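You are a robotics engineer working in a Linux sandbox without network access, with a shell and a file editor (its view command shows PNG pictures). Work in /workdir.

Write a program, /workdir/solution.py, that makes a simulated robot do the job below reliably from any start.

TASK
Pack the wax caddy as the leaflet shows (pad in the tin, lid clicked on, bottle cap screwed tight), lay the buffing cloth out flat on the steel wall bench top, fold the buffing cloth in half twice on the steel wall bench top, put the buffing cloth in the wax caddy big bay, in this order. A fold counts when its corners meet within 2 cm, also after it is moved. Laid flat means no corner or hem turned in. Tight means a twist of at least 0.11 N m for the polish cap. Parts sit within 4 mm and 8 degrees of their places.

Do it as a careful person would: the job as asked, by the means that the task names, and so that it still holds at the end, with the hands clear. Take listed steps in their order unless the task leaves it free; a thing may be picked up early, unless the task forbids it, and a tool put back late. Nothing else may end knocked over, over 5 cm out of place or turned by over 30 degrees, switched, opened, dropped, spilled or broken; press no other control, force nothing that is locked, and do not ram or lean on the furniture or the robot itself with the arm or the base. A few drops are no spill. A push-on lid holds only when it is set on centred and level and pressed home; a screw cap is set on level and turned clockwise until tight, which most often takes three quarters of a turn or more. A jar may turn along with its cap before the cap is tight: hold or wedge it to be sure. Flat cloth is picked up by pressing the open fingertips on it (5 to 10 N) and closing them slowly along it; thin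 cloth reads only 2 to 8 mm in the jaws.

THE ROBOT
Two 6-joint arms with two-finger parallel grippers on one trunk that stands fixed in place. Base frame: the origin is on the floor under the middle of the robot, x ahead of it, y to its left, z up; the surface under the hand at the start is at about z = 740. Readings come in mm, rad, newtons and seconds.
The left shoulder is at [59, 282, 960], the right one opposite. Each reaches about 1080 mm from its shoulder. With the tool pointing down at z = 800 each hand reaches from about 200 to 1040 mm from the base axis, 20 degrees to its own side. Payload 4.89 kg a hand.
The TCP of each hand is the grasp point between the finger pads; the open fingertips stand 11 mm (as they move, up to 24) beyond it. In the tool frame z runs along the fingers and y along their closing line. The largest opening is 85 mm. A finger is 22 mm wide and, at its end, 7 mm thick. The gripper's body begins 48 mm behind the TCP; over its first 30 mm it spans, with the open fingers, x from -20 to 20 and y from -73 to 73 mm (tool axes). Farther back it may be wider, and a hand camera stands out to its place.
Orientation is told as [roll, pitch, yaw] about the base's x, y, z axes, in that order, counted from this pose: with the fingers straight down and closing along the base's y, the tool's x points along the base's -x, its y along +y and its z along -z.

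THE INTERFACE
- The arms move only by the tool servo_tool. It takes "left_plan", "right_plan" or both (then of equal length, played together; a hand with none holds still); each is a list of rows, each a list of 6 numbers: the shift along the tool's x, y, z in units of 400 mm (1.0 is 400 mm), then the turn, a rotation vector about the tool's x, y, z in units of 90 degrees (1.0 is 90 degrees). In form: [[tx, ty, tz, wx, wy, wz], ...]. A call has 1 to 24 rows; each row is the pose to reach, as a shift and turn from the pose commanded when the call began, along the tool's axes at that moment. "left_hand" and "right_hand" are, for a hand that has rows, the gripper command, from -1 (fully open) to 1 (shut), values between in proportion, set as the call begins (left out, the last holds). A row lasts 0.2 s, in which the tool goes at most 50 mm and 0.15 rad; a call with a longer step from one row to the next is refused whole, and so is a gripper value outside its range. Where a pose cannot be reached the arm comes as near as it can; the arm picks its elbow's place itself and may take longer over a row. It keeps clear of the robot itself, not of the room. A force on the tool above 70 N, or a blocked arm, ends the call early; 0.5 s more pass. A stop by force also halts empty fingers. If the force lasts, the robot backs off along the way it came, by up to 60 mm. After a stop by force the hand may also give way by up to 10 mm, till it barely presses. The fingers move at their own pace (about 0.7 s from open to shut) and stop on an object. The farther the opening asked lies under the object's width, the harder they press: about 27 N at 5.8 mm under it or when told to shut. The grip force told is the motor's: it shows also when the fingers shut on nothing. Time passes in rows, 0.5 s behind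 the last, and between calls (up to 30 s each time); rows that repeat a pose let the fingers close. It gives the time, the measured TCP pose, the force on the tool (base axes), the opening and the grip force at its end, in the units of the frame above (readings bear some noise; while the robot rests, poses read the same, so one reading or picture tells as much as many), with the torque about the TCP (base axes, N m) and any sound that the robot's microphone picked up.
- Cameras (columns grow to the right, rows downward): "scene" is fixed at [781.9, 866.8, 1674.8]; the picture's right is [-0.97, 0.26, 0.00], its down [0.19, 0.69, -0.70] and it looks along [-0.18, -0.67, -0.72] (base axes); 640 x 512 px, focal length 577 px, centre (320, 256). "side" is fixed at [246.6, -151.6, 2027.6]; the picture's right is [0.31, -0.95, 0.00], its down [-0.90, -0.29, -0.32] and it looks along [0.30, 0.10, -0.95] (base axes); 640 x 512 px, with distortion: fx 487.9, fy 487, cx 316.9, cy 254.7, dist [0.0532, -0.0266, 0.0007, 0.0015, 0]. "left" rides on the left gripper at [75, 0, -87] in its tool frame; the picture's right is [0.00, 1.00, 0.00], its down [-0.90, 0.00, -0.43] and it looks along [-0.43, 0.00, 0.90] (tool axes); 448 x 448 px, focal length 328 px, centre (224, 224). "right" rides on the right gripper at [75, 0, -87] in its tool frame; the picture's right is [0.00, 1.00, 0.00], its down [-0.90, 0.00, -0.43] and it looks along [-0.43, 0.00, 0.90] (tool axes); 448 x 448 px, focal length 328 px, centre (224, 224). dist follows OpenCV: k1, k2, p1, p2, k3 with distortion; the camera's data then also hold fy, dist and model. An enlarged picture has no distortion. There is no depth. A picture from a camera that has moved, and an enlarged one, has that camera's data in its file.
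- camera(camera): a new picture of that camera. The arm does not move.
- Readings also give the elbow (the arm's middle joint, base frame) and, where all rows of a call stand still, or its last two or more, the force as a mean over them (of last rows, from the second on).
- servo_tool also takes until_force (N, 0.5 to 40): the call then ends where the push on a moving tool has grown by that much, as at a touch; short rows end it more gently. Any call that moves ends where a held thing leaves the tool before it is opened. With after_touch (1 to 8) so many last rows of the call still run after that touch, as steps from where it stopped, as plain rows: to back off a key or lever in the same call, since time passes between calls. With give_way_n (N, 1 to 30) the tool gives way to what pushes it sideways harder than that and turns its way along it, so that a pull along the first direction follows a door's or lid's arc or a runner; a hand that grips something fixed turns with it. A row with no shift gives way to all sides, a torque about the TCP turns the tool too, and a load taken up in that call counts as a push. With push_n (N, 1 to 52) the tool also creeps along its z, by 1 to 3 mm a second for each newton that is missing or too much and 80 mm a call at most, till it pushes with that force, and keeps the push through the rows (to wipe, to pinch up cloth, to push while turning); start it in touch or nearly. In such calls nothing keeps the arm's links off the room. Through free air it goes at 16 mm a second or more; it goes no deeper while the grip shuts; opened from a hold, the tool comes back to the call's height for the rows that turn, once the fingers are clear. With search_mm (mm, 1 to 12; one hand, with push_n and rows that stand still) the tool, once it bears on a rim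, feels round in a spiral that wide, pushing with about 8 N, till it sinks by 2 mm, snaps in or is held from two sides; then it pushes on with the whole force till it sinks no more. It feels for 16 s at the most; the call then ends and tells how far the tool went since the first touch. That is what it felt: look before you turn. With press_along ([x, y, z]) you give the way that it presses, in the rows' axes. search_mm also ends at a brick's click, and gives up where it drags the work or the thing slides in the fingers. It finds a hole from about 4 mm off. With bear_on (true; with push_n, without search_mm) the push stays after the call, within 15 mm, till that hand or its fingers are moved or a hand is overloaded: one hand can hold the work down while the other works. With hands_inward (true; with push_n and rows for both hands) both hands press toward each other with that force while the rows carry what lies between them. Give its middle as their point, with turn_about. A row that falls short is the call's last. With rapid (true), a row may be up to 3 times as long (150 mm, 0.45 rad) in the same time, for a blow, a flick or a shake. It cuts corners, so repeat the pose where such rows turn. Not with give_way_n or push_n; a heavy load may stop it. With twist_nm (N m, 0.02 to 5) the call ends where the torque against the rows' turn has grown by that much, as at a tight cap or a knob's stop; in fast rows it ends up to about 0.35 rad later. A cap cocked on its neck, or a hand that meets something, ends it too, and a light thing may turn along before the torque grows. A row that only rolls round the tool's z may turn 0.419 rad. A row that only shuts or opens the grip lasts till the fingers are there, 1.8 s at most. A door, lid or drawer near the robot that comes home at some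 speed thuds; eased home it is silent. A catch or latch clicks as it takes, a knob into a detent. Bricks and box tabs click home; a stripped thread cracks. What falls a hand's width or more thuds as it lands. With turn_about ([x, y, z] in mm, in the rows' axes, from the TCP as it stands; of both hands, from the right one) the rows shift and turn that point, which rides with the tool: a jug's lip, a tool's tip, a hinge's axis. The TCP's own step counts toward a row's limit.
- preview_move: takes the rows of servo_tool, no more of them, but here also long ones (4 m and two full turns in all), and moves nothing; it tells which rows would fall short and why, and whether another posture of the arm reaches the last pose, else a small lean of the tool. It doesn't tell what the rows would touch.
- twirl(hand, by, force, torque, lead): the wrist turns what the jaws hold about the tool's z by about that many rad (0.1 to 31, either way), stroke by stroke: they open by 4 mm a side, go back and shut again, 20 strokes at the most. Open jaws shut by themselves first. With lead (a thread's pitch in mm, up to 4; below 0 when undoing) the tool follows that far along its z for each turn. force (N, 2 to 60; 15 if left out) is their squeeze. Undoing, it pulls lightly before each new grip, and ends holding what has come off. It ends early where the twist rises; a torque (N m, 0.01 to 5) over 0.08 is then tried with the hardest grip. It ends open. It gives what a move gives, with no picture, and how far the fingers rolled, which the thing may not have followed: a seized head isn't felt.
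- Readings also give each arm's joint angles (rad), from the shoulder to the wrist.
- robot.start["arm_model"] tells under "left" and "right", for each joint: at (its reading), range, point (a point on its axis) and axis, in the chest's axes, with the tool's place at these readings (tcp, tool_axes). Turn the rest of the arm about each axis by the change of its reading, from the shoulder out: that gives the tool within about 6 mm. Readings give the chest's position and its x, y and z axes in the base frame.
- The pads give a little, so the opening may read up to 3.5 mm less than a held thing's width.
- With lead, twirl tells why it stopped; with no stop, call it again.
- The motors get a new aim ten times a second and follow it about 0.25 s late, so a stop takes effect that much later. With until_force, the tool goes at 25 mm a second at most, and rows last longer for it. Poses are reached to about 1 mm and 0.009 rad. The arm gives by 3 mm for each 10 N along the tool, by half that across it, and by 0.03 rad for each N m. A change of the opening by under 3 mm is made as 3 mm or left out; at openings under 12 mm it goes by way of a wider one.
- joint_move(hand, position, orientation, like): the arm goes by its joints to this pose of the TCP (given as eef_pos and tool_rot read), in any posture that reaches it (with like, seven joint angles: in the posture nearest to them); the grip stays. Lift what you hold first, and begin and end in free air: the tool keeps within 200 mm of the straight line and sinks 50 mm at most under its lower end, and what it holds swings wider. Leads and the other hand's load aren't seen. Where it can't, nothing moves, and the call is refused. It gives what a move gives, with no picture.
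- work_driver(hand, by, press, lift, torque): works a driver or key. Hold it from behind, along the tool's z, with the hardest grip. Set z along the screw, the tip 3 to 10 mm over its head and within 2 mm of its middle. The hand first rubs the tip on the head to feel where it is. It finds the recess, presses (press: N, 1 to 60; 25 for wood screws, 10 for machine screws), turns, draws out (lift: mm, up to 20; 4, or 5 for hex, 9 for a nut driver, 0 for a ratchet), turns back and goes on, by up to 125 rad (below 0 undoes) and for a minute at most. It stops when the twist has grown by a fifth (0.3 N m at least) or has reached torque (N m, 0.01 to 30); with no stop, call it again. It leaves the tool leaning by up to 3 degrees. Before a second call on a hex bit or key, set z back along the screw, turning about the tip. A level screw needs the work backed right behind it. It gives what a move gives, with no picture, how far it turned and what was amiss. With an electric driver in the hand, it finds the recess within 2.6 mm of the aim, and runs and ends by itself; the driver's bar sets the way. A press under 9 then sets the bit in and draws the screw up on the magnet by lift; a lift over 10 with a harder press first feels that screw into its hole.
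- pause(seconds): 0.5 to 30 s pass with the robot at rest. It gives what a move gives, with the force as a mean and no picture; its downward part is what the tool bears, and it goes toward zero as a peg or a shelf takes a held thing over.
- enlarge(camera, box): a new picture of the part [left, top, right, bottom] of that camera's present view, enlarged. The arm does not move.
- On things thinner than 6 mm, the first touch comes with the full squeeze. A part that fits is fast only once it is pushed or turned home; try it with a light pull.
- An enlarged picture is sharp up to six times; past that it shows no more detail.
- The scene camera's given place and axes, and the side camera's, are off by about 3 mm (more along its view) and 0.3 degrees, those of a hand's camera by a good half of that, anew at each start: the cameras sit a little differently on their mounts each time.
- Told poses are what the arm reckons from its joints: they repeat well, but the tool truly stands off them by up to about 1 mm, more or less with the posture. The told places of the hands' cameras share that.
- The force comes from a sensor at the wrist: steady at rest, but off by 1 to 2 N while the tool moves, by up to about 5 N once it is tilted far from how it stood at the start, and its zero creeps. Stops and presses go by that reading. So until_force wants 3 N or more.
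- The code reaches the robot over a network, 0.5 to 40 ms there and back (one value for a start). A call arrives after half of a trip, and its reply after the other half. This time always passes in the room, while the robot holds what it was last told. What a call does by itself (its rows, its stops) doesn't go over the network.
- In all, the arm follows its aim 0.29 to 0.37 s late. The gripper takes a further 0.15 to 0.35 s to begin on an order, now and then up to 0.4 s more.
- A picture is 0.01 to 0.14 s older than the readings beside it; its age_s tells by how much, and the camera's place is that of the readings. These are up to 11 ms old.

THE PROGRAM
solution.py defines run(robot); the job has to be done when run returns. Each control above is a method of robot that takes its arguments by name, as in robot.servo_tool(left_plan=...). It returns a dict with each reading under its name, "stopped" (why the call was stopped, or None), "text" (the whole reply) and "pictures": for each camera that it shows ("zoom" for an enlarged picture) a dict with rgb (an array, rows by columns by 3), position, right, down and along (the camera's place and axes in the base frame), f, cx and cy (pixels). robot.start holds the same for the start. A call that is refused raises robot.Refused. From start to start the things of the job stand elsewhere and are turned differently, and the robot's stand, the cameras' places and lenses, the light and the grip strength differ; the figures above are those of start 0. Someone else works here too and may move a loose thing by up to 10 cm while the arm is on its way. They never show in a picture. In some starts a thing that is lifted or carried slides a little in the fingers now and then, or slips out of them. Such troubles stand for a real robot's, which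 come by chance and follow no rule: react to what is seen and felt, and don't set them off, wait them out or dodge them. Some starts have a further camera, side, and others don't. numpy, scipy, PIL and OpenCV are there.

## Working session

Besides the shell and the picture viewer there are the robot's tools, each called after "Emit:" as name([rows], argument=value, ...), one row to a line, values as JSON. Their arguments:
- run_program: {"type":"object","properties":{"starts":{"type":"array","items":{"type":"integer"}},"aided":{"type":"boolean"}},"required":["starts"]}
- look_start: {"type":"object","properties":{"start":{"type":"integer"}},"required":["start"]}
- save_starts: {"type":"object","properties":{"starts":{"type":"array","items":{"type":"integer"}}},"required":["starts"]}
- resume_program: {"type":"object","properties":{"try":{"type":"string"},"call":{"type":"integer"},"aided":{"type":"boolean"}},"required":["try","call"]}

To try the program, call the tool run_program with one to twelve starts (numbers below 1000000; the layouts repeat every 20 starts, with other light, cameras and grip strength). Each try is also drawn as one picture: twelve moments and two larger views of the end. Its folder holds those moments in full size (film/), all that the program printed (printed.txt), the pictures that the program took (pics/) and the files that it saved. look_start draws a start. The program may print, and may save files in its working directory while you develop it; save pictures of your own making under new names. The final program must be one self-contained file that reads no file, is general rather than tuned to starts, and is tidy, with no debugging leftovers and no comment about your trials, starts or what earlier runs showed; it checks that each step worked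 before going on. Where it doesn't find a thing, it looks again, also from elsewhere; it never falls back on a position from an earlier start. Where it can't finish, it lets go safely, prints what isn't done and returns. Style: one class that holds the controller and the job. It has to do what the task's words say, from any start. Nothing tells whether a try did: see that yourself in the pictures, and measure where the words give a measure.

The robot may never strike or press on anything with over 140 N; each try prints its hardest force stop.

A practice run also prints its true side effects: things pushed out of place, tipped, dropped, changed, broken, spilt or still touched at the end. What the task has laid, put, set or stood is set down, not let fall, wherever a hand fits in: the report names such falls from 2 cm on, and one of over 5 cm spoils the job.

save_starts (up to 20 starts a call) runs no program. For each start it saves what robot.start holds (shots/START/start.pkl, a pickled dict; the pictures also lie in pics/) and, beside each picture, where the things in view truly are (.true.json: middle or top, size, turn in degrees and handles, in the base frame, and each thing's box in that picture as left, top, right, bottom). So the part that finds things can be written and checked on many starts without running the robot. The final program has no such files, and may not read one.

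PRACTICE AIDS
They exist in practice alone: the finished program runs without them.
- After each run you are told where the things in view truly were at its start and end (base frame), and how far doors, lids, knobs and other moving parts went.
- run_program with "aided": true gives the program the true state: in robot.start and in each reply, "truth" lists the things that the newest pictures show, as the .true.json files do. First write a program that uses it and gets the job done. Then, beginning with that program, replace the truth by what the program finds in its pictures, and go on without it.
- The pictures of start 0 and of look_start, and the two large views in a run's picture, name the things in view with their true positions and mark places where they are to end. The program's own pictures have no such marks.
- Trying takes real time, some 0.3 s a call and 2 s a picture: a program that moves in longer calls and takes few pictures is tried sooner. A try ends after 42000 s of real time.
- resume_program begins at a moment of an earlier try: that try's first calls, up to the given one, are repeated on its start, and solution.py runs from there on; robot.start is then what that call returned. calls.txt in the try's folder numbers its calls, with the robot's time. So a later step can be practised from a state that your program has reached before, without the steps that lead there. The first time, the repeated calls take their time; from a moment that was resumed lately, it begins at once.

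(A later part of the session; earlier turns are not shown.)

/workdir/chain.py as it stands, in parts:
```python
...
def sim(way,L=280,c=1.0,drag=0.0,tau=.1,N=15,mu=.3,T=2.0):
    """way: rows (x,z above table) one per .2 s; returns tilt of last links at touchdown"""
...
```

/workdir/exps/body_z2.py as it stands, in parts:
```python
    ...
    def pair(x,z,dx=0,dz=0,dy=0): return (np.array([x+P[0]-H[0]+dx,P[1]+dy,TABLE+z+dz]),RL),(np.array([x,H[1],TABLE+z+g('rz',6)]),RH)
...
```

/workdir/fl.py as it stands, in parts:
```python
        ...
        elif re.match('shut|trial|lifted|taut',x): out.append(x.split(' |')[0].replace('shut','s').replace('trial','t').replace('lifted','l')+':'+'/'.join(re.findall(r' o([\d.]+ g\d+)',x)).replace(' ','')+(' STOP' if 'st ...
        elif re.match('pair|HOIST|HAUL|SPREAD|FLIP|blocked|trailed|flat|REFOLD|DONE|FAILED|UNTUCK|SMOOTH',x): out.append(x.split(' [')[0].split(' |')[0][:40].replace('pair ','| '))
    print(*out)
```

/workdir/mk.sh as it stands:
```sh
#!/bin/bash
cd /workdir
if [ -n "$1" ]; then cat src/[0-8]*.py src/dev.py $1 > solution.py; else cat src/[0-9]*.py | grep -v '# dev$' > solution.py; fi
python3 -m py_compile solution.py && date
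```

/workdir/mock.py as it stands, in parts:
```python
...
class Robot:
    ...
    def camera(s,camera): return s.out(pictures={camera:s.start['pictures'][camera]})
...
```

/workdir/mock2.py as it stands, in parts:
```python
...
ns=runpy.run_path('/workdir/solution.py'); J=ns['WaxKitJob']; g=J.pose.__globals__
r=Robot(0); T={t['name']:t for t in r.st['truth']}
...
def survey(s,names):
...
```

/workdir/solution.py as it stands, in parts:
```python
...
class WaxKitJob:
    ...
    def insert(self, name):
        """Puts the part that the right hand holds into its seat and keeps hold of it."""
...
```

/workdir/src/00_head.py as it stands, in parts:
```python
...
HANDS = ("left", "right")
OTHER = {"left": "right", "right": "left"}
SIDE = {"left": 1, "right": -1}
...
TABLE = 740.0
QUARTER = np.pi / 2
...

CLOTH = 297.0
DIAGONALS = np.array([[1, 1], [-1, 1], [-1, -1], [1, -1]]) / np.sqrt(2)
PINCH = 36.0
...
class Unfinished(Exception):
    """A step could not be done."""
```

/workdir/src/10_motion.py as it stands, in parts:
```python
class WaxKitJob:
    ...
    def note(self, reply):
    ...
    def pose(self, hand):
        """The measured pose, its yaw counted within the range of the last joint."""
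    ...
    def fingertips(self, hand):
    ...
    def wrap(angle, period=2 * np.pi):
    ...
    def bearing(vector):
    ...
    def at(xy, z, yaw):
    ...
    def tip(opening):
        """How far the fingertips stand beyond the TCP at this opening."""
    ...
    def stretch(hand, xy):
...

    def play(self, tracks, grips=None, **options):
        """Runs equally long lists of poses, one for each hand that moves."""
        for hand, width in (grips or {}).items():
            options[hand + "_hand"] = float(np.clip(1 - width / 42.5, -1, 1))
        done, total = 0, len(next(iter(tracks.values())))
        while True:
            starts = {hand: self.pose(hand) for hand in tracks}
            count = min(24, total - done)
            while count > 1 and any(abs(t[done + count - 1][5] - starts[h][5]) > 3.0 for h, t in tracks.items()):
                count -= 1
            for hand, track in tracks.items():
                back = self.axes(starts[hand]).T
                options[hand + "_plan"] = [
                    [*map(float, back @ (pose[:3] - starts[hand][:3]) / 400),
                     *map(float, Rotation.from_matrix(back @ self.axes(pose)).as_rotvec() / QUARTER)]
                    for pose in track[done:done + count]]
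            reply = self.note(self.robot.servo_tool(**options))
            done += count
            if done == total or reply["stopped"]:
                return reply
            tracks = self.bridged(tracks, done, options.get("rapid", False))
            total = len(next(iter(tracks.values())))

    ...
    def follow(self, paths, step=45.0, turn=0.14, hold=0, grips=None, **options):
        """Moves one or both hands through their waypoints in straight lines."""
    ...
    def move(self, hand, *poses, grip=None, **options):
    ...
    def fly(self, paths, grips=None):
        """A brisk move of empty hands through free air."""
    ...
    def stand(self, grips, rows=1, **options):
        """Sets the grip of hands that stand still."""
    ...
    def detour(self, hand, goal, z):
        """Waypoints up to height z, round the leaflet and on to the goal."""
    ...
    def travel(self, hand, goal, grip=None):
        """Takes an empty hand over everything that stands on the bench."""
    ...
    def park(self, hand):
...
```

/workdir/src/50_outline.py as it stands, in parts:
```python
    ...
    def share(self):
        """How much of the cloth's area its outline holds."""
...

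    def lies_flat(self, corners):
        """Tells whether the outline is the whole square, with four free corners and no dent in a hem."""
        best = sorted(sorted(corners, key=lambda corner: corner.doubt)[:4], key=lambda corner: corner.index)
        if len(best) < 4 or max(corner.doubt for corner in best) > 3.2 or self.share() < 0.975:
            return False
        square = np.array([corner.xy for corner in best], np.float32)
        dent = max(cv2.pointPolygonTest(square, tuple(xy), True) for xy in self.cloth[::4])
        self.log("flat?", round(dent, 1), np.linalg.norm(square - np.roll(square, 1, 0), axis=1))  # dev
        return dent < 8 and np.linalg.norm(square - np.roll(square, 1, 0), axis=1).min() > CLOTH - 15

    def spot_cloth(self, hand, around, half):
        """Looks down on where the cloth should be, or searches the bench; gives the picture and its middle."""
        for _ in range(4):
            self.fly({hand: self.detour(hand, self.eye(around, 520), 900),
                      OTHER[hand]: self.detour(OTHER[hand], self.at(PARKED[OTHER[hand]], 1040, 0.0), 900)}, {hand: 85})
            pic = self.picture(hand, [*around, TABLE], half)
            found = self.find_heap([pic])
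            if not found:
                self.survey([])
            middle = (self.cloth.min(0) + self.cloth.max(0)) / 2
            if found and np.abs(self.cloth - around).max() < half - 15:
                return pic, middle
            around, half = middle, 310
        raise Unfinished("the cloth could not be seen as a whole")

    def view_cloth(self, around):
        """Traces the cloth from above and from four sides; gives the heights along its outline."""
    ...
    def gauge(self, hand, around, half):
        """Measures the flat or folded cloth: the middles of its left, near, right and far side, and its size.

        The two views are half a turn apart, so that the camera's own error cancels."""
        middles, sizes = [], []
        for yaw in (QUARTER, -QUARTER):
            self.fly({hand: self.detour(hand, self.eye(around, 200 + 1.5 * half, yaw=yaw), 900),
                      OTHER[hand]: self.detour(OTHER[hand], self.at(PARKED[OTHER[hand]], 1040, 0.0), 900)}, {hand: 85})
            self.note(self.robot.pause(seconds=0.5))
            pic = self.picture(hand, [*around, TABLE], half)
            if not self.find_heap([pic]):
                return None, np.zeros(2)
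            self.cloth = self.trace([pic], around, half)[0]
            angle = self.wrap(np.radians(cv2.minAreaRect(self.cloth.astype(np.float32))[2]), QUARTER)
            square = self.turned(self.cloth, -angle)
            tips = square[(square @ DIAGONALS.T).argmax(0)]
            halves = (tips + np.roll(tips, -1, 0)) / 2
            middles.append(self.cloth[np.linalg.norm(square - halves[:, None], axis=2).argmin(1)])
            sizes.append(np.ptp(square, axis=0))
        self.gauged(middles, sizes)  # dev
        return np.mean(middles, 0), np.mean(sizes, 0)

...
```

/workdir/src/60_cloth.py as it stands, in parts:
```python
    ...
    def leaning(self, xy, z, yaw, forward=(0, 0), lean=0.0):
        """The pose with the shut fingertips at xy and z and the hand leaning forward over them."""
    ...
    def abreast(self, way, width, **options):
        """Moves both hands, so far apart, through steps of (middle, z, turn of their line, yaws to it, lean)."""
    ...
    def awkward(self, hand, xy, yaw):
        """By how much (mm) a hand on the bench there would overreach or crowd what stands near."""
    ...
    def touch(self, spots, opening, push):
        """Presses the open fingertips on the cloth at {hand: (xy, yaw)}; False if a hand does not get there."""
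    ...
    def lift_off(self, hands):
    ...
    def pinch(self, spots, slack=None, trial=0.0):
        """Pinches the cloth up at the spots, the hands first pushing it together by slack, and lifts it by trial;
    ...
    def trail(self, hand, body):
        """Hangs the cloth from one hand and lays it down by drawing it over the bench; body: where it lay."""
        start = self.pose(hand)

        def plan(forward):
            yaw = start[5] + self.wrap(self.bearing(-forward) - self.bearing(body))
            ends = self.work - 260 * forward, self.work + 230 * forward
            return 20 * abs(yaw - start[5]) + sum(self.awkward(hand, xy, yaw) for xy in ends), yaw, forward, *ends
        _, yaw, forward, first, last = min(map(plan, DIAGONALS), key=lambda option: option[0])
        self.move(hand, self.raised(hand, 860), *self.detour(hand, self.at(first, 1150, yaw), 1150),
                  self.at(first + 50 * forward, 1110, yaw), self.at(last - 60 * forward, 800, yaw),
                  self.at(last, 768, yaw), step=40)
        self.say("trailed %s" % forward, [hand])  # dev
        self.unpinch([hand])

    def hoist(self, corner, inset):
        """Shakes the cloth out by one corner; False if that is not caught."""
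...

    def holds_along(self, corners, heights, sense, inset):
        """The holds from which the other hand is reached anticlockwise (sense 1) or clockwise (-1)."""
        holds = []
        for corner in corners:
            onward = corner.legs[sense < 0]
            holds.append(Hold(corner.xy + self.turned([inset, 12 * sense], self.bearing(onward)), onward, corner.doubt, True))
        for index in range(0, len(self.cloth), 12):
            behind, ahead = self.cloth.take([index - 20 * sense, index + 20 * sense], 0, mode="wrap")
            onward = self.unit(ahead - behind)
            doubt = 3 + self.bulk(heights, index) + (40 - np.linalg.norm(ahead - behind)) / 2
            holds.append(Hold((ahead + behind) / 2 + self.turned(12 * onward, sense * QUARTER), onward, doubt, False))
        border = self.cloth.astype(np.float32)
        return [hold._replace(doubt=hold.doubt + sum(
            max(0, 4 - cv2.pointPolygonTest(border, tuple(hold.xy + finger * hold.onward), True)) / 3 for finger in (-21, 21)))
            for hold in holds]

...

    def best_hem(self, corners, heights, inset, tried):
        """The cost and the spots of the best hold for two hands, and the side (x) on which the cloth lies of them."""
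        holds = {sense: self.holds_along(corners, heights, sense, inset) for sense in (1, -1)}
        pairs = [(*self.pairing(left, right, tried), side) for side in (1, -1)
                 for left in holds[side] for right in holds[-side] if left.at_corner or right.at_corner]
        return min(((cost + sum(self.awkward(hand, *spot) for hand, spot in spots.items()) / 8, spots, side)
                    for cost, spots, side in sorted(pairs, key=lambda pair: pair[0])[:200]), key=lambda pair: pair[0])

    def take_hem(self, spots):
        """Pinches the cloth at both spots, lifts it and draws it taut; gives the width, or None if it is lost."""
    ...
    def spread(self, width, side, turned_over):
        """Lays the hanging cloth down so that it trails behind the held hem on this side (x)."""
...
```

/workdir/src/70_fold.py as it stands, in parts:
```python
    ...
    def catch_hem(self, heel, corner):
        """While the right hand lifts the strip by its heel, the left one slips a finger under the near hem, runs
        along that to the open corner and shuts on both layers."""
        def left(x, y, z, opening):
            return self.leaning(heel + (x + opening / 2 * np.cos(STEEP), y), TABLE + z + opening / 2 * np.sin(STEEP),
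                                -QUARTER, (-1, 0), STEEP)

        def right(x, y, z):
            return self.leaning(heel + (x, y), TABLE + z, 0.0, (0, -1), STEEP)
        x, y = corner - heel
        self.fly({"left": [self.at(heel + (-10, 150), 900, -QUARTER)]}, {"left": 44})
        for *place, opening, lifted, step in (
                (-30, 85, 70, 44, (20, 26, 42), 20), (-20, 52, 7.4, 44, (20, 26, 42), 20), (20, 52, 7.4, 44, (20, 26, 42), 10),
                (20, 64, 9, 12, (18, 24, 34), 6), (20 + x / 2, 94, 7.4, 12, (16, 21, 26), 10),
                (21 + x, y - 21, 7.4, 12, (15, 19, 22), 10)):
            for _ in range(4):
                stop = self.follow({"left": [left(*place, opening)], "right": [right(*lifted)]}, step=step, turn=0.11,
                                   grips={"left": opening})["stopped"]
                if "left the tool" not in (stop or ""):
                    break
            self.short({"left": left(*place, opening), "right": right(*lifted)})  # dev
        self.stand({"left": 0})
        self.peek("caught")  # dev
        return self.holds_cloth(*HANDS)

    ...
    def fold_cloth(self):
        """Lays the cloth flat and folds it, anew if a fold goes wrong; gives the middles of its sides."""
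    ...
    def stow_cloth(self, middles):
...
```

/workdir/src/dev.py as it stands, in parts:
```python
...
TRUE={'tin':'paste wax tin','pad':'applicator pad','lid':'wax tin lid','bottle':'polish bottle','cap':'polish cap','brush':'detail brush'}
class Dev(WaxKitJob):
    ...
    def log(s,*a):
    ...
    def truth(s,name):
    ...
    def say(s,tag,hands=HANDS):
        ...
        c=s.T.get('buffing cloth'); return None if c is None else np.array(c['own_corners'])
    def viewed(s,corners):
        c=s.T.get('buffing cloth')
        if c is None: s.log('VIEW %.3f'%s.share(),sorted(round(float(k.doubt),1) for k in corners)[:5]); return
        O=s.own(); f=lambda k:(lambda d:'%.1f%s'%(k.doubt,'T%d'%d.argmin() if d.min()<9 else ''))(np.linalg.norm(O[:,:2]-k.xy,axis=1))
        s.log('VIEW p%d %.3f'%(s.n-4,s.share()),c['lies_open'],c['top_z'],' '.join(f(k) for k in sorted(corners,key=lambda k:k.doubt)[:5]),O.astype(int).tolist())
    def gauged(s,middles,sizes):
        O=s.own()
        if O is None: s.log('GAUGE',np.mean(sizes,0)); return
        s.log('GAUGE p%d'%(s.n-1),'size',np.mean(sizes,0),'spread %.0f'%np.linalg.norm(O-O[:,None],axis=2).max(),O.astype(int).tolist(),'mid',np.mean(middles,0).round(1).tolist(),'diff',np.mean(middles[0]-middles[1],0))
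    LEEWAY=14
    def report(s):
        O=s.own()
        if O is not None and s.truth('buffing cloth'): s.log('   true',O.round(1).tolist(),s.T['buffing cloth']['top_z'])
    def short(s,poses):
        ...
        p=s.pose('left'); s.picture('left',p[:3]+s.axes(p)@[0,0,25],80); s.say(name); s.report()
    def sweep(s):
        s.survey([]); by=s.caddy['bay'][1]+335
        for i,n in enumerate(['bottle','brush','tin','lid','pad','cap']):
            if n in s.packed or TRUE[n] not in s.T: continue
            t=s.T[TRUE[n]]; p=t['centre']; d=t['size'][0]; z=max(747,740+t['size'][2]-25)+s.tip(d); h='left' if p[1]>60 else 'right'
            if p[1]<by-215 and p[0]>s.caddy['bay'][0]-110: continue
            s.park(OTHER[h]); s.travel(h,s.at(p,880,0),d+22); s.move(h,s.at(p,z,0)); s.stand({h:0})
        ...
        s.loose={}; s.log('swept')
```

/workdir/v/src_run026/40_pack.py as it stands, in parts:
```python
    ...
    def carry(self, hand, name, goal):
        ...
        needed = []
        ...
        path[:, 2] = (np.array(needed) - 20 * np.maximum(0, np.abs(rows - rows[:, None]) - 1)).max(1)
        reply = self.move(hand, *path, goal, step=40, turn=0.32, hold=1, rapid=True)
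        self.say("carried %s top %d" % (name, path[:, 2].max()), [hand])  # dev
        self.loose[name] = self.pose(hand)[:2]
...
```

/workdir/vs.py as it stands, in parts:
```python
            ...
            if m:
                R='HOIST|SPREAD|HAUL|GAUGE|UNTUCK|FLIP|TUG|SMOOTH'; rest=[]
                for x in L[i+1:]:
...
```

```bash
cd /workdir; cat > /tmp/c2.py <<'EOF'
import sys; sys.path.insert(0,'/workdir')
from chain import *
W={'A':[(0,326),(140,290),(260,205),(340,80),(390,30)],
'A3':[(0,305),(145,275),(265,190),(330,110),(360,70),(390,30)],
'A4':[(0,305),(145,275),(265,190),(310,130),(335,100),(360,70),(390,30)],
'A5':[(0,310),(140,265),(250,170),(300,120),(330,90),(360,60),(390,30)]}
for k,w in W.items():
  for L in (200,240,280,300):
    print(k,L,*['| t%.2f ang %3.0f x %4.0f vx %4.0f'%(r[0],r[1],r[2],r[3][0]) for r in (sim(w,L=L,c=c,drag=d) for c,d in((.3,0),(.5,.004),(4,0),(10,0)))])
W={'H':[(0,410),(146,385),(280,320),(380,215),(420,150),(450,100),(490,30)],'H2':[(0,410),(140,365),(265,285),(360,180),(420,120),(450,80),(490,30)]}
for k,w in W.items():
  for L in (340,370,400):
    print(k,L,*['| t%.2f ang %3.0f x %4.0f vx %4.0f'%(r[0],r[1],r[2],r[3][0]) for r in (sim(w,L=L,c=c,drag=d) for c,d in((.3,0),(.5,.004),(4,0),(10,0)))])
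EOF
python3 /tmp/c2.py; grep -n "def trail" -A16 runs/026_start52/solution.py;  grep -n "def hoist" -A22 runs/019_start40/solution.py
```

```text
A 200 | t0.58 ang -13 x  267 vx 1127 | t0.60 ang  18 x  193 vx  716 | t0.61 ang  23 x  183 vx  760 | t0.71 ang  49 x  151 vx  455
A 240 | t0.51 ang  17 x  150 vx 1224 | t0.54 ang  24 x  128 vx  741 | t0.55 ang  31 x  120 vx  726 | t0.64 ang  45 x   99 vx  401
A 280 | t0.46 ang  44 x   71 vx  888 | t0.47 ang  37 x   61 vx  658 | t0.49 ang  39 x   57 vx  583 | t0.55 ang  38 x   47 vx  335
A 300 | t0.42 ang  48 x   33 vx  608 | t0.42 ang  39 x   25 vx  457 | t0.43 ang  38 x   22 vx  383 | t0.47 ang  31 x   18 vx  239
A3 200 | t0.57 ang -12 x  260 vx 1194 | t0.58 ang  18 x  194 vx  775 | t0.59 ang  23 x  185 vx  828 | t0.70 ang  47 x  159 vx  502
A3 240 | t0.49 ang  26 x  128 vx 1203 | t0.51 ang  27 x  116 vx  785 | t0.53 ang  32 x  111 vx  763 | t0.62 ang  45 x  101 vx  450
A3 280 | t0.43 ang  50 x   50 vx  755 | t0.43 ang  41 x   41 vx  585 | t0.45 ang  41 x   38 vx  520 | t0.51 ang  37 x   37 vx  344
A3 300 | t0.22 ang   0 x    0 vx    0 | t0.22 ang   0 x    0 vx    0 | t0.24 ang   1 x    0 vx    0 | t0.28 ang   2 x    0 vx    3
A4 200 | t0.59 ang -16 x  287 vx 1113 | t0.59 ang  18 x  201 vx  792 | t0.60 ang  22 x  193 vx  853 | t0.70 ang  44 x  163 vx  525
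A4 240 | t0.49 ang  25 x  130 vx 1219 | t0.52 ang  26 x  118 vx  797 | t0.54 ang  32 x  113 vx  779 | t0.63 ang  45 x  102 vx  460
A4 280 | t0.43 ang  50 x   50 vx  757 | t0.43 ang  41 x   41 vx  587 | t0.45 ang  41 x   38 vx  523 | t0.51 ang  37 x   37 vx  348
A4 300 | t0.22 ang   0 x    0 vx    0 | t0.22 ang   0 x    0 vx    0 | t0.24 ang   1 x    0 vx    0 | t0.28 ang   2 x    0 vx    3
A5 200 | t0.54 ang  -6 x  208 vx 1246 | t0.56 ang  18 x  165 vx  789 | t0.57 ang  23 x  157 vx  832 | t0.67 ang  46 x  137 vx  523
A5 240 | t0.47 ang  34 x   98 vx 1077 | t0.48 ang  31 x   86 vx  747 | t0.50 ang  35 x   82 vx  713 | t0.58 ang  43 x   74 vx  438
A5 280 | t0.40 ang  47 x   24 vx  512 | t0.39 ang  38 x   17 vx  373 | t0.40 ang  36 x   13 vx  297 | t0.43 ang  27 x   10 vx  179
A5 300 | t0.22 ang   0 x    0 vx    0 | t0.22 ang   0 x    0 vx    0 | t0.22 ang   0 x    0 vx    0 | t0.23 ang   0 x    0 vx    0
H 340 | t0.56 ang  27 x  152 vx 1290 | t0.59 ang  26 x  131 vx  779 | t0.61 ang  32 x  124 vx  755 | t0.72 ang  41 x  107 vx  416
H 370 | t0.52 ang  44 x   92 vx 1014 | t0.53 ang  35 x   77 vx  714 | t0.56 ang  37 x   72 vx  641 | t0.64 ang  37 x   63 vx  369
H 400 | t0.44 ang  44 x   23 vx  494 | t0.41 ang  29 x    8 vx  232 | t0.43 ang  26 x    7 vx  194 | t0.49 ang  24 x   12 vx  186
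H2 340 | t0.51 ang  41 x   92 vx 1022 | t0.52 ang  33 x   76 vx  701 | t0.55 ang  37 x   70 vx  635 | t0.63 ang  38 x   57 vx  362
H2 370 | t0.46 ang  48 x   36 vx  635 | t0.45 ang  37 x   25 vx  443 | t0.47 ang  35 x   20 vx  353 | t0.51 ang  27 x   14 vx  200
H2 400 | t0.21 ang   0 x    0 vx    0 | t0.21 ang   0 x    0 vx    0 | t0.21 ang   0 x    0 vx    0 | t0.22 ang   0 x    0 vx    0
916:    def trail(self, hand, body):
917-        """Hangs the cloth from one hand and lays it down by drawing it over the bench; body: where it lay."""
918-        start = self.pose(hand)
919-
920-        def plan(forward):
921-            yaw = start[5] + self.wrap(self.bearing(-forward) - self.bearing(body))
922-            ends = self.work - 260 * forward, self.work + 230 * forward
923-            return 20 * abs(yaw - start[5]) + sum(self.awkward(hand, xy, yaw) for xy in ends), yaw, forward, *ends
924-        _, yaw, forward, first, last = min(map(plan, DIAGONALS), key=lambda option: option[0])
925-        self.move(hand, self.raised(hand, 860), *self.detour(hand, self.at(first, 1130, yaw), 1130),
926-                  self.at(first + 30 * forward, 1080, yaw), self.at(last - 60 * forward, 800, yaw),
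927-                  self.at(last, 770, yaw), step=40)
928-        self.say("trailed %s" % forward, [hand])  # dev
929-        self.stand({hand: 46})
930-        self.lift_off([hand])
931-        return last + 30 * forward
932-
910:    def hoist(self, corner, inset):
911-        """Shakes the cloth out by one point; gives where that comes to lie, or None."""
912-        xy = corner.xy + (inset + 6) * corner.inward
913-        yaw = self.wrap(self.bearing(corner.inward) - QUARTER, np.pi)
914-        hand = min(HANDS, key=lambda hand: self.stretch(hand, xy) + 10 * self.awkward(hand, xy, yaw))
915-        self.park(OTHER[hand])
916-        return self.trail(hand, corner.inward) if self.pinch({hand: (xy, yaw)}, 36) else None
917-
918-    def hem_hold(self, left, right, inset):
919-        """How to take two corners as the ends of one hem: a cost, the spots, and the side (x) the cloth trails on."""
920-        across = left.xy - right.xy
921-        turn = self.wrap(self.bearing(across) - QUARTER)
922-        side = 1 if self.turned(across, -QUARTER) @ (left.inward + right.inward) > 0 else -1
923-        spots, cost = {}, 3 * max(0, abs(turn) - 1.3) + max(0, np.linalg.norm(across) - CLOTH - 8)
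924-        for hand, corner in zip(HANDS, (left, right)):
925-            body, along = (self.turned(corner.inward, sense * SIDE[hand] * side * np.pi / 4) for sense in (1, -1))
926-            twist = self.wrap(self.bearing(side * body) - turn)
927-            spots[hand] = corner.xy + inset * along + 0.4 * inset * body, turn + twist
928-            cost += 0.6 * abs(twist) + self.awkward(hand, *spots[hand]) / 8
929-        return cost + max(0, 150 - np.linalg.norm(spots["left"][0] - spots["right"][0])) / 8, spots, side
930-
931-    def spread(self, spots, side):
932-        """Lifts the hem that both hands hold, draws it taut and lays the cloth down behind it; False if no hem."""
```

```bash
cd /workdir; cp -r src /tmp/src_044; python3 - <<'EOF'
import re
def sub(f,a,b):
    t=open(f).read(); assert t.count(a)==1,(f,a,t.count(a)); open(f,'w').write(t.replace(a,b))
def between(f,a,b,new):
    t=open(f).read(); i=t.index(a); j=t.index(b,i) if b else len(t); open(f,'w').write(t[:i]+new+t[j:])
m='src/10_motion.py'
sub(m,'''    def play(self, tracks, grips=None, **options):
        """Runs equally long lists of poses, one for each hand that moves."""''','''    def play(self, tracks, grips=None, slips=3, **options):
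        """Runs equally long lists of poses, one for each hand that moves; goes on after so many slips from a hand."""''')
sub(m,'''            done += count
            if done == total or reply["stopped"]:
                return reply
''','''            if slips and "left the tool" in (reply["stopped"] or ""):
                self.say("slip stop")  # dev
                slips -= 1
                done += int(np.argmin(sum(np.linalg.norm((np.array(track[done:done + count]) - self.pose(hand))[:, :3], axis=1)
                                          for hand, track in tracks.items())))
            elif done + count == total or reply["stopped"]:
                return reply
            else:
                done += count
''')
sub('src/40_pack.py','step=40, turn=0.32, hold=1, rapid=True)\n        self.say("carried','step=40, turn=0.32, hold=1, rapid=True, slips=0)\n        self.say("carried')
o='src/50_outline.py'
between(o,'    def lies_flat','    def spot_cloth','''    def squared(self):
        """The outline turned square to the base, and the indices of its four outermost points."""
        angle = self.wrap(np.radians(cv2.minAreaRect(self.cloth.astype(np.float32))[2]), QUARTER)
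        square = self.turned(self.cloth, -angle)
        return square, (square @ DIAGONALS.T).argmax(0)

    def pointed(self):
        """Tells whether the outline ends in four sharp tips; a corner that is turned in leaves a blunt one."""
        square, _ = self.squared()
        return all(np.ptp(square[square @ way > (square @ way).max() - 10] @ self.turned(way, QUARTER)) < 34
                   for way in DIAGONALS)

    def lies_flat(self, heights):
        """Tells whether the outline is the whole square, with four free corners and no dent in a hem."""
        square, indices = self.squared()
        tips = square[indices].astype(np.float32)
        dent = max(cv2.pointPolygonTest(tips, tuple(xy), True) for xy in square[::4])
        side = np.linalg.norm(tips - np.roll(tips, 1, 0), axis=1).min()
        raised = heights.take(indices[:, None] + np.arange(-6, 7), mode="wrap").mean(1).max()
        if self.share() > 0.9: self.log("flat? side %.0f dent %.0f raised %.0f" % (side, dent, raised), self.pointed())  # dev
        return self.pointed() and self.share() > 0.965 and side > CLOTH - 17 and dent < 9 and raised < 7.5

''')
sub(o,'''            angle = self.wrap(np.radians(cv2.minAreaRect(self.cloth.astype(np.float32))[2]), QUARTER)
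            square = self.turned(self.cloth, -angle)
            tips = square[(square @ DIAGONALS.T).argmax(0)]
            halves = (tips + np.roll(tips, -1, 0)) / 2
''','''            square, tips = self.squared()
            halves = (square[tips] + square[np.roll(tips, -1)]) / 2
''')
sub('src/70_fold.py','''            for _ in range(4):
                stop = self.follow({"left": [left(*place, opening)], "right": [right(*lifted)]}, step=step, turn=0.11,
                                   grips={"left": opening})["stopped"]
                if "left the tool" not in (stop or ""):
                    break
''','''            self.follow({"left": [left(*place, opening)], "right": [right(*lifted)]}, step=step, turn=0.11,
                        grips={"left": opening})
''')
c='src/60_cloth.py'
sub(c,'''        self.move(hand, self.raised(hand, 860), *self.detour(hand, self.at(first, 1150, yaw), 1150),
                  self.at(first + 50 * forward, 1110, yaw), self.at(last - 60 * forward, 800, yaw),
                  self.at(last, 768, yaw), step=40)
''','''        self.move(hand, self.raised(hand, 860), *self.detour(hand, self.at(first, 1174, yaw), 1174), step=40, hold=3)
        self.move(hand, *(self.leaning(first + run * forward, TABLE + z, yaw)
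                          for run, z in ((140, 375), (268, 300), (365, 195), (420, 120))), step=148, rapid=True)
        self.move(hand, self.leaning(last, TABLE + 35, yaw), self.leaning(last - 20 * forward, TABLE + 3, yaw), step=20)
''')
between(c,'    def hoist','    def holds_along','''    def hoist(self, corner, inset):
        """Shakes the cloth out by one corner; False if that is not caught."""
        holds = [(corner.xy + self.turned([inset, 12 * sense], self.bearing(leg)), self.bearing(leg) + half)
                 for sense, leg in zip((1, -1), corner.legs) for half in (QUARTER, -QUARTER)]
        if self.ACROSS: holds = [(corner.xy + (inset + 6) * corner.inward, self.bearing(corner.inward) + half) for half in (QUARTER, -QUARTER)]  # dev
        hand, xy, yaw = min(((hand, xy, self.wrap(yaw)) for hand in HANDS for xy, yaw in holds),
                            key=lambda hold: self.stretch(*hold[:2]) + 10 * self.awkward(*hold) + 10 * abs(hold[2]))
        self.park(OTHER[hand])
        if not self.pinch({hand: (xy, yaw)}, trial=60):
            return False
        self.trail(hand, corner.inward)
        return True

''')
sub(c,'''    def best_hem(self, corners, heights, inset, tried):
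        """The cost and the spots of the best hold for two hands, and the side (x) on which the cloth lies of them."""''','''    def best_hem(self, corners, heights, inset, tried, near_bonus):
        """The cost and the spots of the best hold for two hands, and the side (x) on which the cloth lies of them."""''')
sub(c,'''        return min(((cost + sum(self.awkward(hand, *spot) for hand, spot in spots.items()) / 8, spots, side)
                    for cost, spots, side in sorted(pairs, key=lambda pair: pair[0])[:200]), key=lambda pair: pair[0])''','''        pairs = [(cost + sum(self.awkward(hand, *spot) for hand, spot in spots.items()) / 8, spots, side)
                 for cost, spots, side in sorted(pairs, key=lambda pair: pair[0])[:200]]
        return min(pairs, key=lambda pair: pair[0] + near_bonus * (pair[2] > 0))''')
between(c,'    def spread',None,'''    def spread(self, width, side, over_edge):
        """Lays the hanging cloth down so that it trails behind the held hem on this side (x).

        A brisk pull makes the lower hem land trailing; drawn up over the bench's edge, it is unrolled from below."""
        def way(*steps):
            return [(self.work + (side * x, 0), TABLE + z, 0, (0, 0)) for x, z in steps]
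        if over_edge:
            edge = self.work[0] - self.caddy["bay"][0] + EDGE
            steps = (-70, 300), (50, 295), (50, 160), (-30, 175), (-130, 220), (-200, 200), (-330, 45)
            self.abreast(way(*((edge + x, z) for x, z in steps)), width, step=30)
        else:
            tall = 0.78 if width > 260 else 1
            self.abreast(way((195, 312 * tall)), width, step=35, hold=3)
            steps = (53, 280), (-67, 195), (-132, 115), (-162, 70)
            self.abreast(way(*((x, z * tall) for x, z in steps)), width, step=148, rapid=True)
        self.say("drawn")  # dev
        self.abreast(way((-200, 26)), width, step=20)
        self.abreast(way((-192, 1)), width - 16, step=10)
        self.stand(dict.fromkeys(HANDS, 40), rows=3, push_n=5)
        self.follow({hand: [self.pose(hand) + [0, SIDE[hand] * 28, 0, 0, 0, 0]] for hand in HANDS}, step=6, push_n=5)
        self.lift_off(HANDS)

    def haul(self, side):
        """Draws the cloth along by its two corners on this side (x), which pulls out its wrinkles."""
        ways = {hand: np.array([side, SIDE[hand]]) for hand in HANDS}
        spots = {hand: (self.cloth[(self.cloth @ way).argmax()] - 20 * way, 0.0) for hand, way in ways.items()}
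        room = min(80, min(185 - side * (xy[0] - self.work[0]) for xy, _ in spots.values()))
        apart = np.clip((CLOTH - 36 - np.linalg.norm(spots["left"][0] - spots["right"][0])) / 2, 3, 15)
        if room > 20 and self.touch(spots, 10, 5):
            self.follow({hand: [self.pose(hand) + [side * room, apart * SIDE[hand], 0, 0, 0, 0]] for hand in HANDS},
                        step=12, push_n=5)
            self.lift_off(HANDS)

    def turn_round(self, angle):
        """Turns the lying cloth about its middle, in strokes of both hands' fingertips."""
        strokes = int(np.ceil(abs(angle) / 1.7))
        turns, middle = np.linspace(-angle, angle, 9) / strokes / 2, self.cloth.mean(0)
        for _ in range(strokes):
            ways = {hand: [(xy + self.turned([0, SIDE[hand] * 115], turn), turn)
                           for xy, turn in zip(np.linspace(middle, self.work, 9), turns)] for hand in HANDS}
            if self.touch({hand: way[0] for hand, way in ways.items()}, 10, 5):
                self.follow({hand: [self.at(xy, self.pose(hand)[2], yaw) for xy, yaw in way[1:]]
                             for hand, way in ways.items()}, step=25, push_n=5)
                self.lift_off(HANDS)
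                middle = self.work

    def flatten(self):
        """Works the cloth by its free corners till it is seen to lie flat.

        What still lies tucked under after it was spread by a whole hem is unrolled over the bench's near edge;
        the cloth is first turned round if it would trail away from that."""
        around, tried, hauls, stubborn, turned = self.cloth.mean(0), [], [], False, False
        while self.rounds < ROUNDS:
            self.rounds += 1
            heights = self.view_cloth(around)
            corners, around, opened = self.corners(heights), self.cloth.mean(0), self.share() > 0.8
            self.viewed(corners)  # dev
            if self.lies_flat(heights):
                return
            if opened and (len(hauls) == 2 or hauls and self.pointed()):
                self.log("HAUL")  # dev
                self.haul(hauls.pop())
                continue
            if not corners:
                continue
            inset = (30, 35, 26)[len(tried) // 2 % 3]
            cost, spots, side = self.best_hem(corners, heights, inset, tried, 6 if turned else 1.2)
            self.log("pair %.1f" % cost, side)  # dev
            hauls = []
            if cost > 13:
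                corner = min(corners, key=lambda corner: corner.doubt + sum(np.hypot(*(corner.xy - xy)) < 20 for xy in tried))
                self.log("HOIST", corner.xy, round(corner.doubt, 1))  # dev
                tried += [corner.xy] * 2
                if self.hoist(corner, inset):
                    around, tried = self.work, []
            elif opened and stubborn and side > 0 and not turned:
                self.log("TURN")  # dev
                self.turn_round(self.wrap(-QUARTER - self.bearing(spots["left"][0] - spots["right"][0])))
                around, tried, turned = self.work, [], True
            else:
                self.log("SPREAD")  # dev
                width = self.take_hem(spots)
                tried += [xy for xy, _ in spots.values()]
                if width:
                    whole = 180 < width < 235
                    self.log("EDGE" if whole and side < 0 and (stubborn or self.EAGER) else "FLING")  # dev
                    self.spread(width, side, whole and side < 0 and (stubborn or self.EAGER))
                    around, tried, hauls, turned = self.work, [], [-side, side] * whole, False
                    stubborn = stubborn or whole
        raise Unfinished("the cloth could not be laid flat")
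''')
sub('src/00_head.py','CLOTH = 297.0\n','EDGE = 401.0  # from the middle of the bay to the near edge of the bench\n\nCLOTH = 297.0\n')
d='src/dev.py'
between(d,'    def sweep',None,'''    ACROSS=False; EAGER=False
    def scene(s):
        if s.robot.start.get('truth') is not None: s.note(s.robot.camera(camera='scene'))
    def sweep(s):
        s.survey([]); b=s.caddy['bay']; n={'left':0,'right':0}
        for i in range(10):
            s.scene(); todo=[s.T[TRUE[k]] for k in ['bottle','brush','tin','lid','pad','cap'] if TRUE[k] in s.T]
            todo=[t for t in todo if b[1]+100<t['centre'][1]<b[1]+790 and t['centre'][2]>735]
            if not todo: break
            t=todo[0]; p=t['centre']; d=t['size'][0]; z=max(747,740+t['size'][2]-25)+s.tip(d); h='left' if p[1]>20 else 'right'
            if t.get('tilt',0)>30: z=747+s.tip(d)
            if s.pose(OTHER[h])[2]<1000: s.park(OTHER[h])
            s.travel(h,s.at(p,880,0),min(85,d+26)); s.move(h,s.at(p,z,0)); s.stand({h:0}); j=n[h]; n[h]+=1
            q=b+([-310+70*(j%3),885-70*(j//3)] if h=='left' else [-320+70*(j%3),-190+70*(j//3)])
            s.fly({h:[s.at(p,890,0),s.at(q,890,0),s.at(q,z+6,0)]}); s.stand({h:min(85,d+20)}); s.fly({h:[s.at(q,900,0)]})
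        s.loose={}; s.log('swept',[(k,s.T[TRUE[k]]['centre']) for k in TRUE if TRUE[k] in s.T],b)
''')
sub(d,"    def viewed(s,corners):\n","    def viewed(s,corners):\n        if not s.truth('buffing cloth'): s.scene()\n")
sub(d,"    def gauged(s,middles,sizes):\n","    def gauged(s,middles,sizes):\n        if not s.truth('buffing cloth'): s.scene()\n")
sub(d,"    def report(s):\n","    def report(s):\n        if not s.truth('buffing cloth'): s.scene()\n")
EOF
cat > exps/cloth.py <<'EOF'
ROUNDS=10
def run(robot):
    import traceback,os,re
    k=int((re.findall(r'start(\d+)',os.getcwd()) or [0])[-1]); s=Dev(robot); s.EAGER=bool(k%2); s.ACROSS=bool(k//2%2); s.log('VAR','EAGER'*s.EAGER,'ACROSS'*s.ACROSS)
    try:
        s.sweep(); s.stow_cloth(s.fold_cloth()); s.log('DONE')
    except Exception as e: s.log('FAILED',repr(e),traceback.format_exc()[-600:])
    for h in HANDS: s.park(h)
EOF
sed -i "s/'pair|HOIST|HAUL|SPREAD|FLIP|blocked/'pair|HOIST|HAUL|SPREAD|FLING|EDGE|TURN|slip|GAUGE|blocked/" fl.py; sed -i "s/R='HOIST|SPREAD|HAUL|GAUGE|UNTUCK|FLIP|TUG|SMOOTH'/R='HOIST|FLING|EDGE|TURN|HAUL|GAUGE|FLIP'/" vs.py
./mk.sh exps/cloth.py; cat mock2.py; python3 mock2.py 2>&1 | tail -20
```

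```text
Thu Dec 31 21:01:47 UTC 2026
"""smoke test: mock robot, vision of parts by truth, cloth pictures replayed from run 014"""
import sys,inspect,random
src=open('/workdir/mock.py').read().split("os.makedirs")[0]; exec(src)
sys.path.insert(0,'/workdir'); from off import load,TRUE
os.makedirs('/tmp/mock',exist_ok=True); os.chdir('/tmp/mock'); os.system('rm -f *')
ns=runpy.run_path('/workdir/solution.py'); J=ns['WaxKitJob']; g=J.pose.__globals__
r=Robot(0); T={t['name']:t for t in r.st['truth']}
SEQ=sys.argv[1].split(',') if len(sys.argv)>1 else ['0/a0','0/b','0/c0','0/d0','1/c1','1/c2','1/d2']; GS=['1/d2','1/f1','1/f2','1/f3']; st={'v':-1,'i':0,'g':-1}
def picture(s,hand,around=None,half=None):
    fn=[f.function for f in inspect.stack()[1:4]]
    if 'spot_cloth' in fn: st['v']+=1; st['i']=0
    if 'spot_cloth' in fn or 'view_cloth' in fn:
        st['i']+=1; return load('/workdir/runs/014_start%s_%d'%(SEQ[min(st['v'],len(SEQ)-1)],st['i']-1))
    if 'gauge' in fn: st['g']+=1; return load('/workdir/runs/014_start%s_0'%GS[min(3,st['g']//2)])
    return load('/workdir/runs/014_start0/a0_0')
J.picture=picture
def survey(s,names):
    c=np.array(T['wax caddy']['centre'][:2]); s.caddy={k:c+v for k,v in g['CADDY'].items()}
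    L=T['leaflet']; s.leaflet=np.array(L['centre'][:2])+s.turned([[-96.5,-210],[-96.5,210]],np.radians(L['yaw']+90))
    C=np.array(T['buffing cloth']['corners'])[:,:2]; s.cloth=np.vstack([np.linspace(C[i],C[(i+1)%4],150) for i in range(4)])
    for n in names: s.loose[n]=np.array(T[TRUE[n]]['centre'][:2])
J.survey=survey
def fit(s,pic,name,xy,z): s.last=1; return np.array([*xy,10.])
J.fit_circle=fit
J.find_part=lambda s,v,n,lo,hi:np.array(T[TRUE[n]]['centre'][:2])
GG={'n':0}
def gauge(s,hand,around,half):
    n=GG['n']; GG['n']+=1
    sz=np.array([(297,297),(152,152),(152,152)][min(n,2)],float); c=np.array(s.work if n<2 else s.caddy['bay'])+(3,2)
    if n==0: c=c+(30,20)
    s.fly({hand: s.detour(hand, s.eye(c, 400, yaw=-np.pi/2), 900)})
    C=c+np.array([[1,1],[-1,1],[-1,-1],[1,-1]])*sz/2; s.cloth=np.vstack([np.linspace(C[i],C[(i+1)%4],150) for i in range(4)])
    return (C+np.roll(C,-1,0))/2,sz
J.gauge=gauge
J.outermost=lambda s,p,a,w:np.array(a,float)
_sp=J.spot_cloth
J.spot_cloth=lambda s,h,a,half: _sp(s,h,a,half) if h=='left' else (None,a)
_so=r.servo_tool
def servo(**k):
    if k.get('until_force')==3: k={a:([[v*.1 for v in row] for row in b] if a.endswith('plan') else b) for a,b in k.items()}
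    o=_so(**k)
    if k.get('push_n')==48: o['right_wrist_torque']=[0,0,.2]; 
    if k.get('push_n')==30: o['text']='heard: snap'
    return o
r.servo_tool=servo
ns['run'](r); print('mock ok',r.n,'calls',round(r.st['t']),'s')
mock ok 82 calls 109 s
```

```bash
cd /workdir; cut -c1-120 /tmp/mock/log.txt | grep -v 'shut\|spots\|trial' | head -50; cat > /tmp/m4.py <<'EOF'
src=open('/workdir/mock2.py').read().split("ns['run'](r)")[0]; exec(src)
s=ns['Dev'](r); s.survey([]); s.work=np.array([560.,10]); s.cloth=s.work+np.array([[1,1],[-1,1],[-1,-1],[1,-1.]])*148
for f in (lambda:s.turn_round(3.0),lambda:s.haul(1),lambda:s.spread(205,-1,True),lambda:s.spread(300,1,False)):
    t=r.st['t']; f(); print(r.st['t']-t,s.pose('left').round(2),s.pose('right').round(2))
EOF
python3 /tmp/m4.py
```

```text
[   0   0.0] VAR  
[   0  46.5] swept [('tin', [521.0, 505.0, 759.0]), ('pad', [371.0, -570.0, 748.0]), ('lid', [381.0, 435.0, 752.0]), ('b
[   0  53.4] VIEW p1 0.306 0.3 804.0 0.5T3 4.3 5.1 8.1T1 9.1 [[843, 354, 741], [905, 299, 758], [734, 218, 742], [780, 3
[   1  53.4] pair 44.6 1
[   1  53.4] HOIST [779.8 388.8] 0.5
[   1  70.1] trailed [0.7 0.7] | l [713.5, 158.5, 767.0] F[0.0, 0.0, 0.0] o2.0 g0.0  
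[   1  79.4] VIEW p6 0.385 0.3 804.0 0.3 0.7 2.6 5.6 9.3 [[843, 354, 741], [905, 299, 758], [734, 218, 742], [780, 389, 
[   2  79.4] pair 4.3 -1
[   2  79.4] SPREAD
[   2  90.7] lifted | l [565.0, 101.9, 1090.0] F[0.0, 0.0, 0.0] o2.0 g0.0 | r [565.0, -81.9, 1090.0] F[0.0, 0.0, 0.0] o2
[   2  95.2] taut 203 | l [565.0, 111.7, 1090.0] F[0.0, 0.0, 0.0] o2.0 g0.0 | r [565.0, -91.7, 1090.0] F[0.0, 0.0, 0.0] 
[   2  95.2] FLING
[   2  98.8] drawn | l [727.0, 107.7, 834.0] F[0.0, 0.0, 0.0] o2.0 g0.0 | r [727.0, -87.7, 834.0] F[0.0, 0.0, 0.0] o2.0 
[   2 104.7] FAILED TypeError("can't multiply sequence by non-int of type 'numpy.bool'") Traceback (most recent call las
  File "/workdir/solution.py", line 1371, in run
    s.sweep(); s.stow_cloth(s.fold_cloth()); s.log('DONE')
                            ~~~~~~~~~~~~^^
  File "/workdir/solution.py", line 1277, in fold_cloth
    self.flatten()
    ~~~~~~~~~~~~^^
  File "/workdir/solution.py", line 1135, in flatten
    around, tried, hauls, turned = self.work, [], [-side, side] * whole, False
                                                  ~~~~~~~~~~~~~~^~~~~~~
TypeError: can't multiply sequence by non-int of type 'numpy.bool'

17.6 [481.6   94.1  830.     0.     0.     0.75] [638.4  -74.1  830.     0.     0.     0.75]
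6.5000000000000036 [745. 141. 830.   0.   0.  -0.] [ 745. -121.  830.    0.    0.   -0.]
16.500000000000004 [752.  132.5 830.    0.    0.    0. ] [ 752.  -112.5  830.     0.     0.    -0. ]
9.5 [368. 180. 830.   0.   0.   0.] [ 368. -160.  830.    0.    0.    0.]
```

```bash
cd /workdir; sed -i 's/\[-side, side\] \* whole, False/[-side, side] if whole else [], False/' src/60_cloth.py; ./mk.sh exps/cloth.py; python3 mock2.py 2>&1 | tail -3;  cut -c1-150 /tmp/mock/log.txt | grep -v 'shut\|spots\|trial\|lifted' | tail -32
```

```text
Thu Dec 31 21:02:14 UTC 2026
joint7 right 3.19 [648.9, -64.3, 771.0]
joint7 right 3.16 [648.9, -88.3, 857.0]
mock ok 180 calls 274 s
[   2  95.2] FLING
[   2  98.8] drawn | l [727.0, 107.7, 834.0] F[0.0, 0.0, 0.0] o2.0 g0.0 | r [727.0, -87.7, 834.0] F[0.0, 0.0, 0.0] o2.0 g0.0  
[   2 112.0] VIEW p11 0.789 0.3 804.0 0.8 1.1 2.4 5.8 6.6 [[843, 354, 741], [905, 299, 758], [734, 218, 742], [780, 389, 741]]
[   3 112.0] pair 2.1 1
[   3 112.0] SPREAD
[   3 128.6] taut 217 | l [565.0, 118.6, 1090.0] F[0.0, 0.0, 0.0] o2.0 g0.0 | r [565.0, -98.6, 1090.0] F[0.0, 0.0, 0.0] o2.0 g0.0  
[   3 128.6] FLING
[   3 132.2] drawn | l [403.0, 114.6, 834.0] F[0.0, 0.0, 0.0] o2.0 g0.0 | r [403.0, -94.6, 834.0] F[0.0, 0.0, 0.0] o2.0 g0.0  
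[   3 145.4] VIEW p16 0.837 1 804.0 0.4 0.7 1.3 5.0 7.0 [[843, 354, 741], [905, 299, 758], [734, 218, 742], [780, 389, 741]]
[   3 145.4] HAUL
[   3 159.6] VIEW p21 0.568 1 804.0 1.1 1.4 7.2 7.9 [[843, 354, 741], [905, 299, 758], [734, 218, 742], [780, 389, 741]]
[   4 159.6] pair 5.6 -1
[   4 159.6] SPREAD
[   4 176.4] taut 219 | l [565.0, 119.3, 1090.0] F[0.0, 0.0, 0.0] o2.0 g0.0 | r [565.0, -99.3, 1090.0] F[0.0, 0.0, 0.0] o2.0 g0.0  
[   4 176.4] EDGE
[   4 184.2] drawn | l [620.0, 115.3, 809.0] F[0.0, 0.0, 0.0] o2.0 g0.0 | r [620.0, -95.3, 809.0] F[0.0, 0.0, 0.0] o2.0 g0.0  
[   4 198.6] VIEW p26 0.924 1 804.0 0.8 1.3 1.4 2.0 [[843, 354, 741], [905, 299, 758], [734, 218, 742], [780, 389, 741]]
[   4 198.6] flat? side 274 dent 32 raised 3 True
[   4 198.6] HAUL
[   4 205.1] VIEW p31 0.984 1 804.0 0.8 1.4 1.8 2.1 [[843, 354, 741], [905, 299, 758], [734, 218, 742], [780, 389, 741]]
[   4 205.1] flat? side 288 dent 1 raised 4 True
[   4 220.1] fold1 laid | l [693.5, -64.3, 769.5] F[0.0, 0.0, 0.0] o2.0 g0.0 | r [419.5, -64.3, 769.5] F[0.0, 0.0, 0.0] o2.0 g0.0  
[   4 225.3] STRIP heel [407.5 -64. ] near [407.5  84.5] far [704.5  84.5] hinge [704.5 -64. ]
[   4 225.3]    true [[843.0, 354.0, 741.0], [905.0, 299.0, 758.0], [734.0, 218.0, 742.0], [780.0, 389.0, 741.0]] 804.0
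[   4 236.3] caught | l [414.0, 63.5, 767.5] F[0.0, 0.0, 0.0] o2.0 g0.0 | r [422.5, -63.3, 777.5] F[0.0, 0.0, 0.0] o2.0 g0.0  
[   4 236.3]    true [[843.0, 354.0, 741.0], [905.0, 299.0, 758.0], [734.0, 218.0, 742.0], [780.0, 389.0, 741.0]] 804.0
[   4 243.8] FAR expected [664.5  84.5] seen [664.5  84.5]
[   4 243.8]    true [[843.0, 354.0, 741.0], [905.0, 299.0, 758.0], [734.0, 218.0, 742.0], [780.0, 389.0, 741.0]] 804.0
[   4 246.1] laid | l [657.0, 62.5, 772.8] F[0.0, 0.0, 0.0] o2.0 g0.0 | r [648.9, -64.3, 771.0] F[0.0, 0.0, 0.0] o2.0 g0.0  
[   4 246.1]    true [[843.0, 354.0, 741.0], [905.0, 299.0, 758.0], [734.0, 218.0, 742.0], [780.0, 389.0, 741.0]] 804.0
[   4 264.5] in bay | r [736.3, -425.3, 774.0] F[0.0, 0.0, 0.0] o2.0 g0.0  
[   4 270.3] DONE
```

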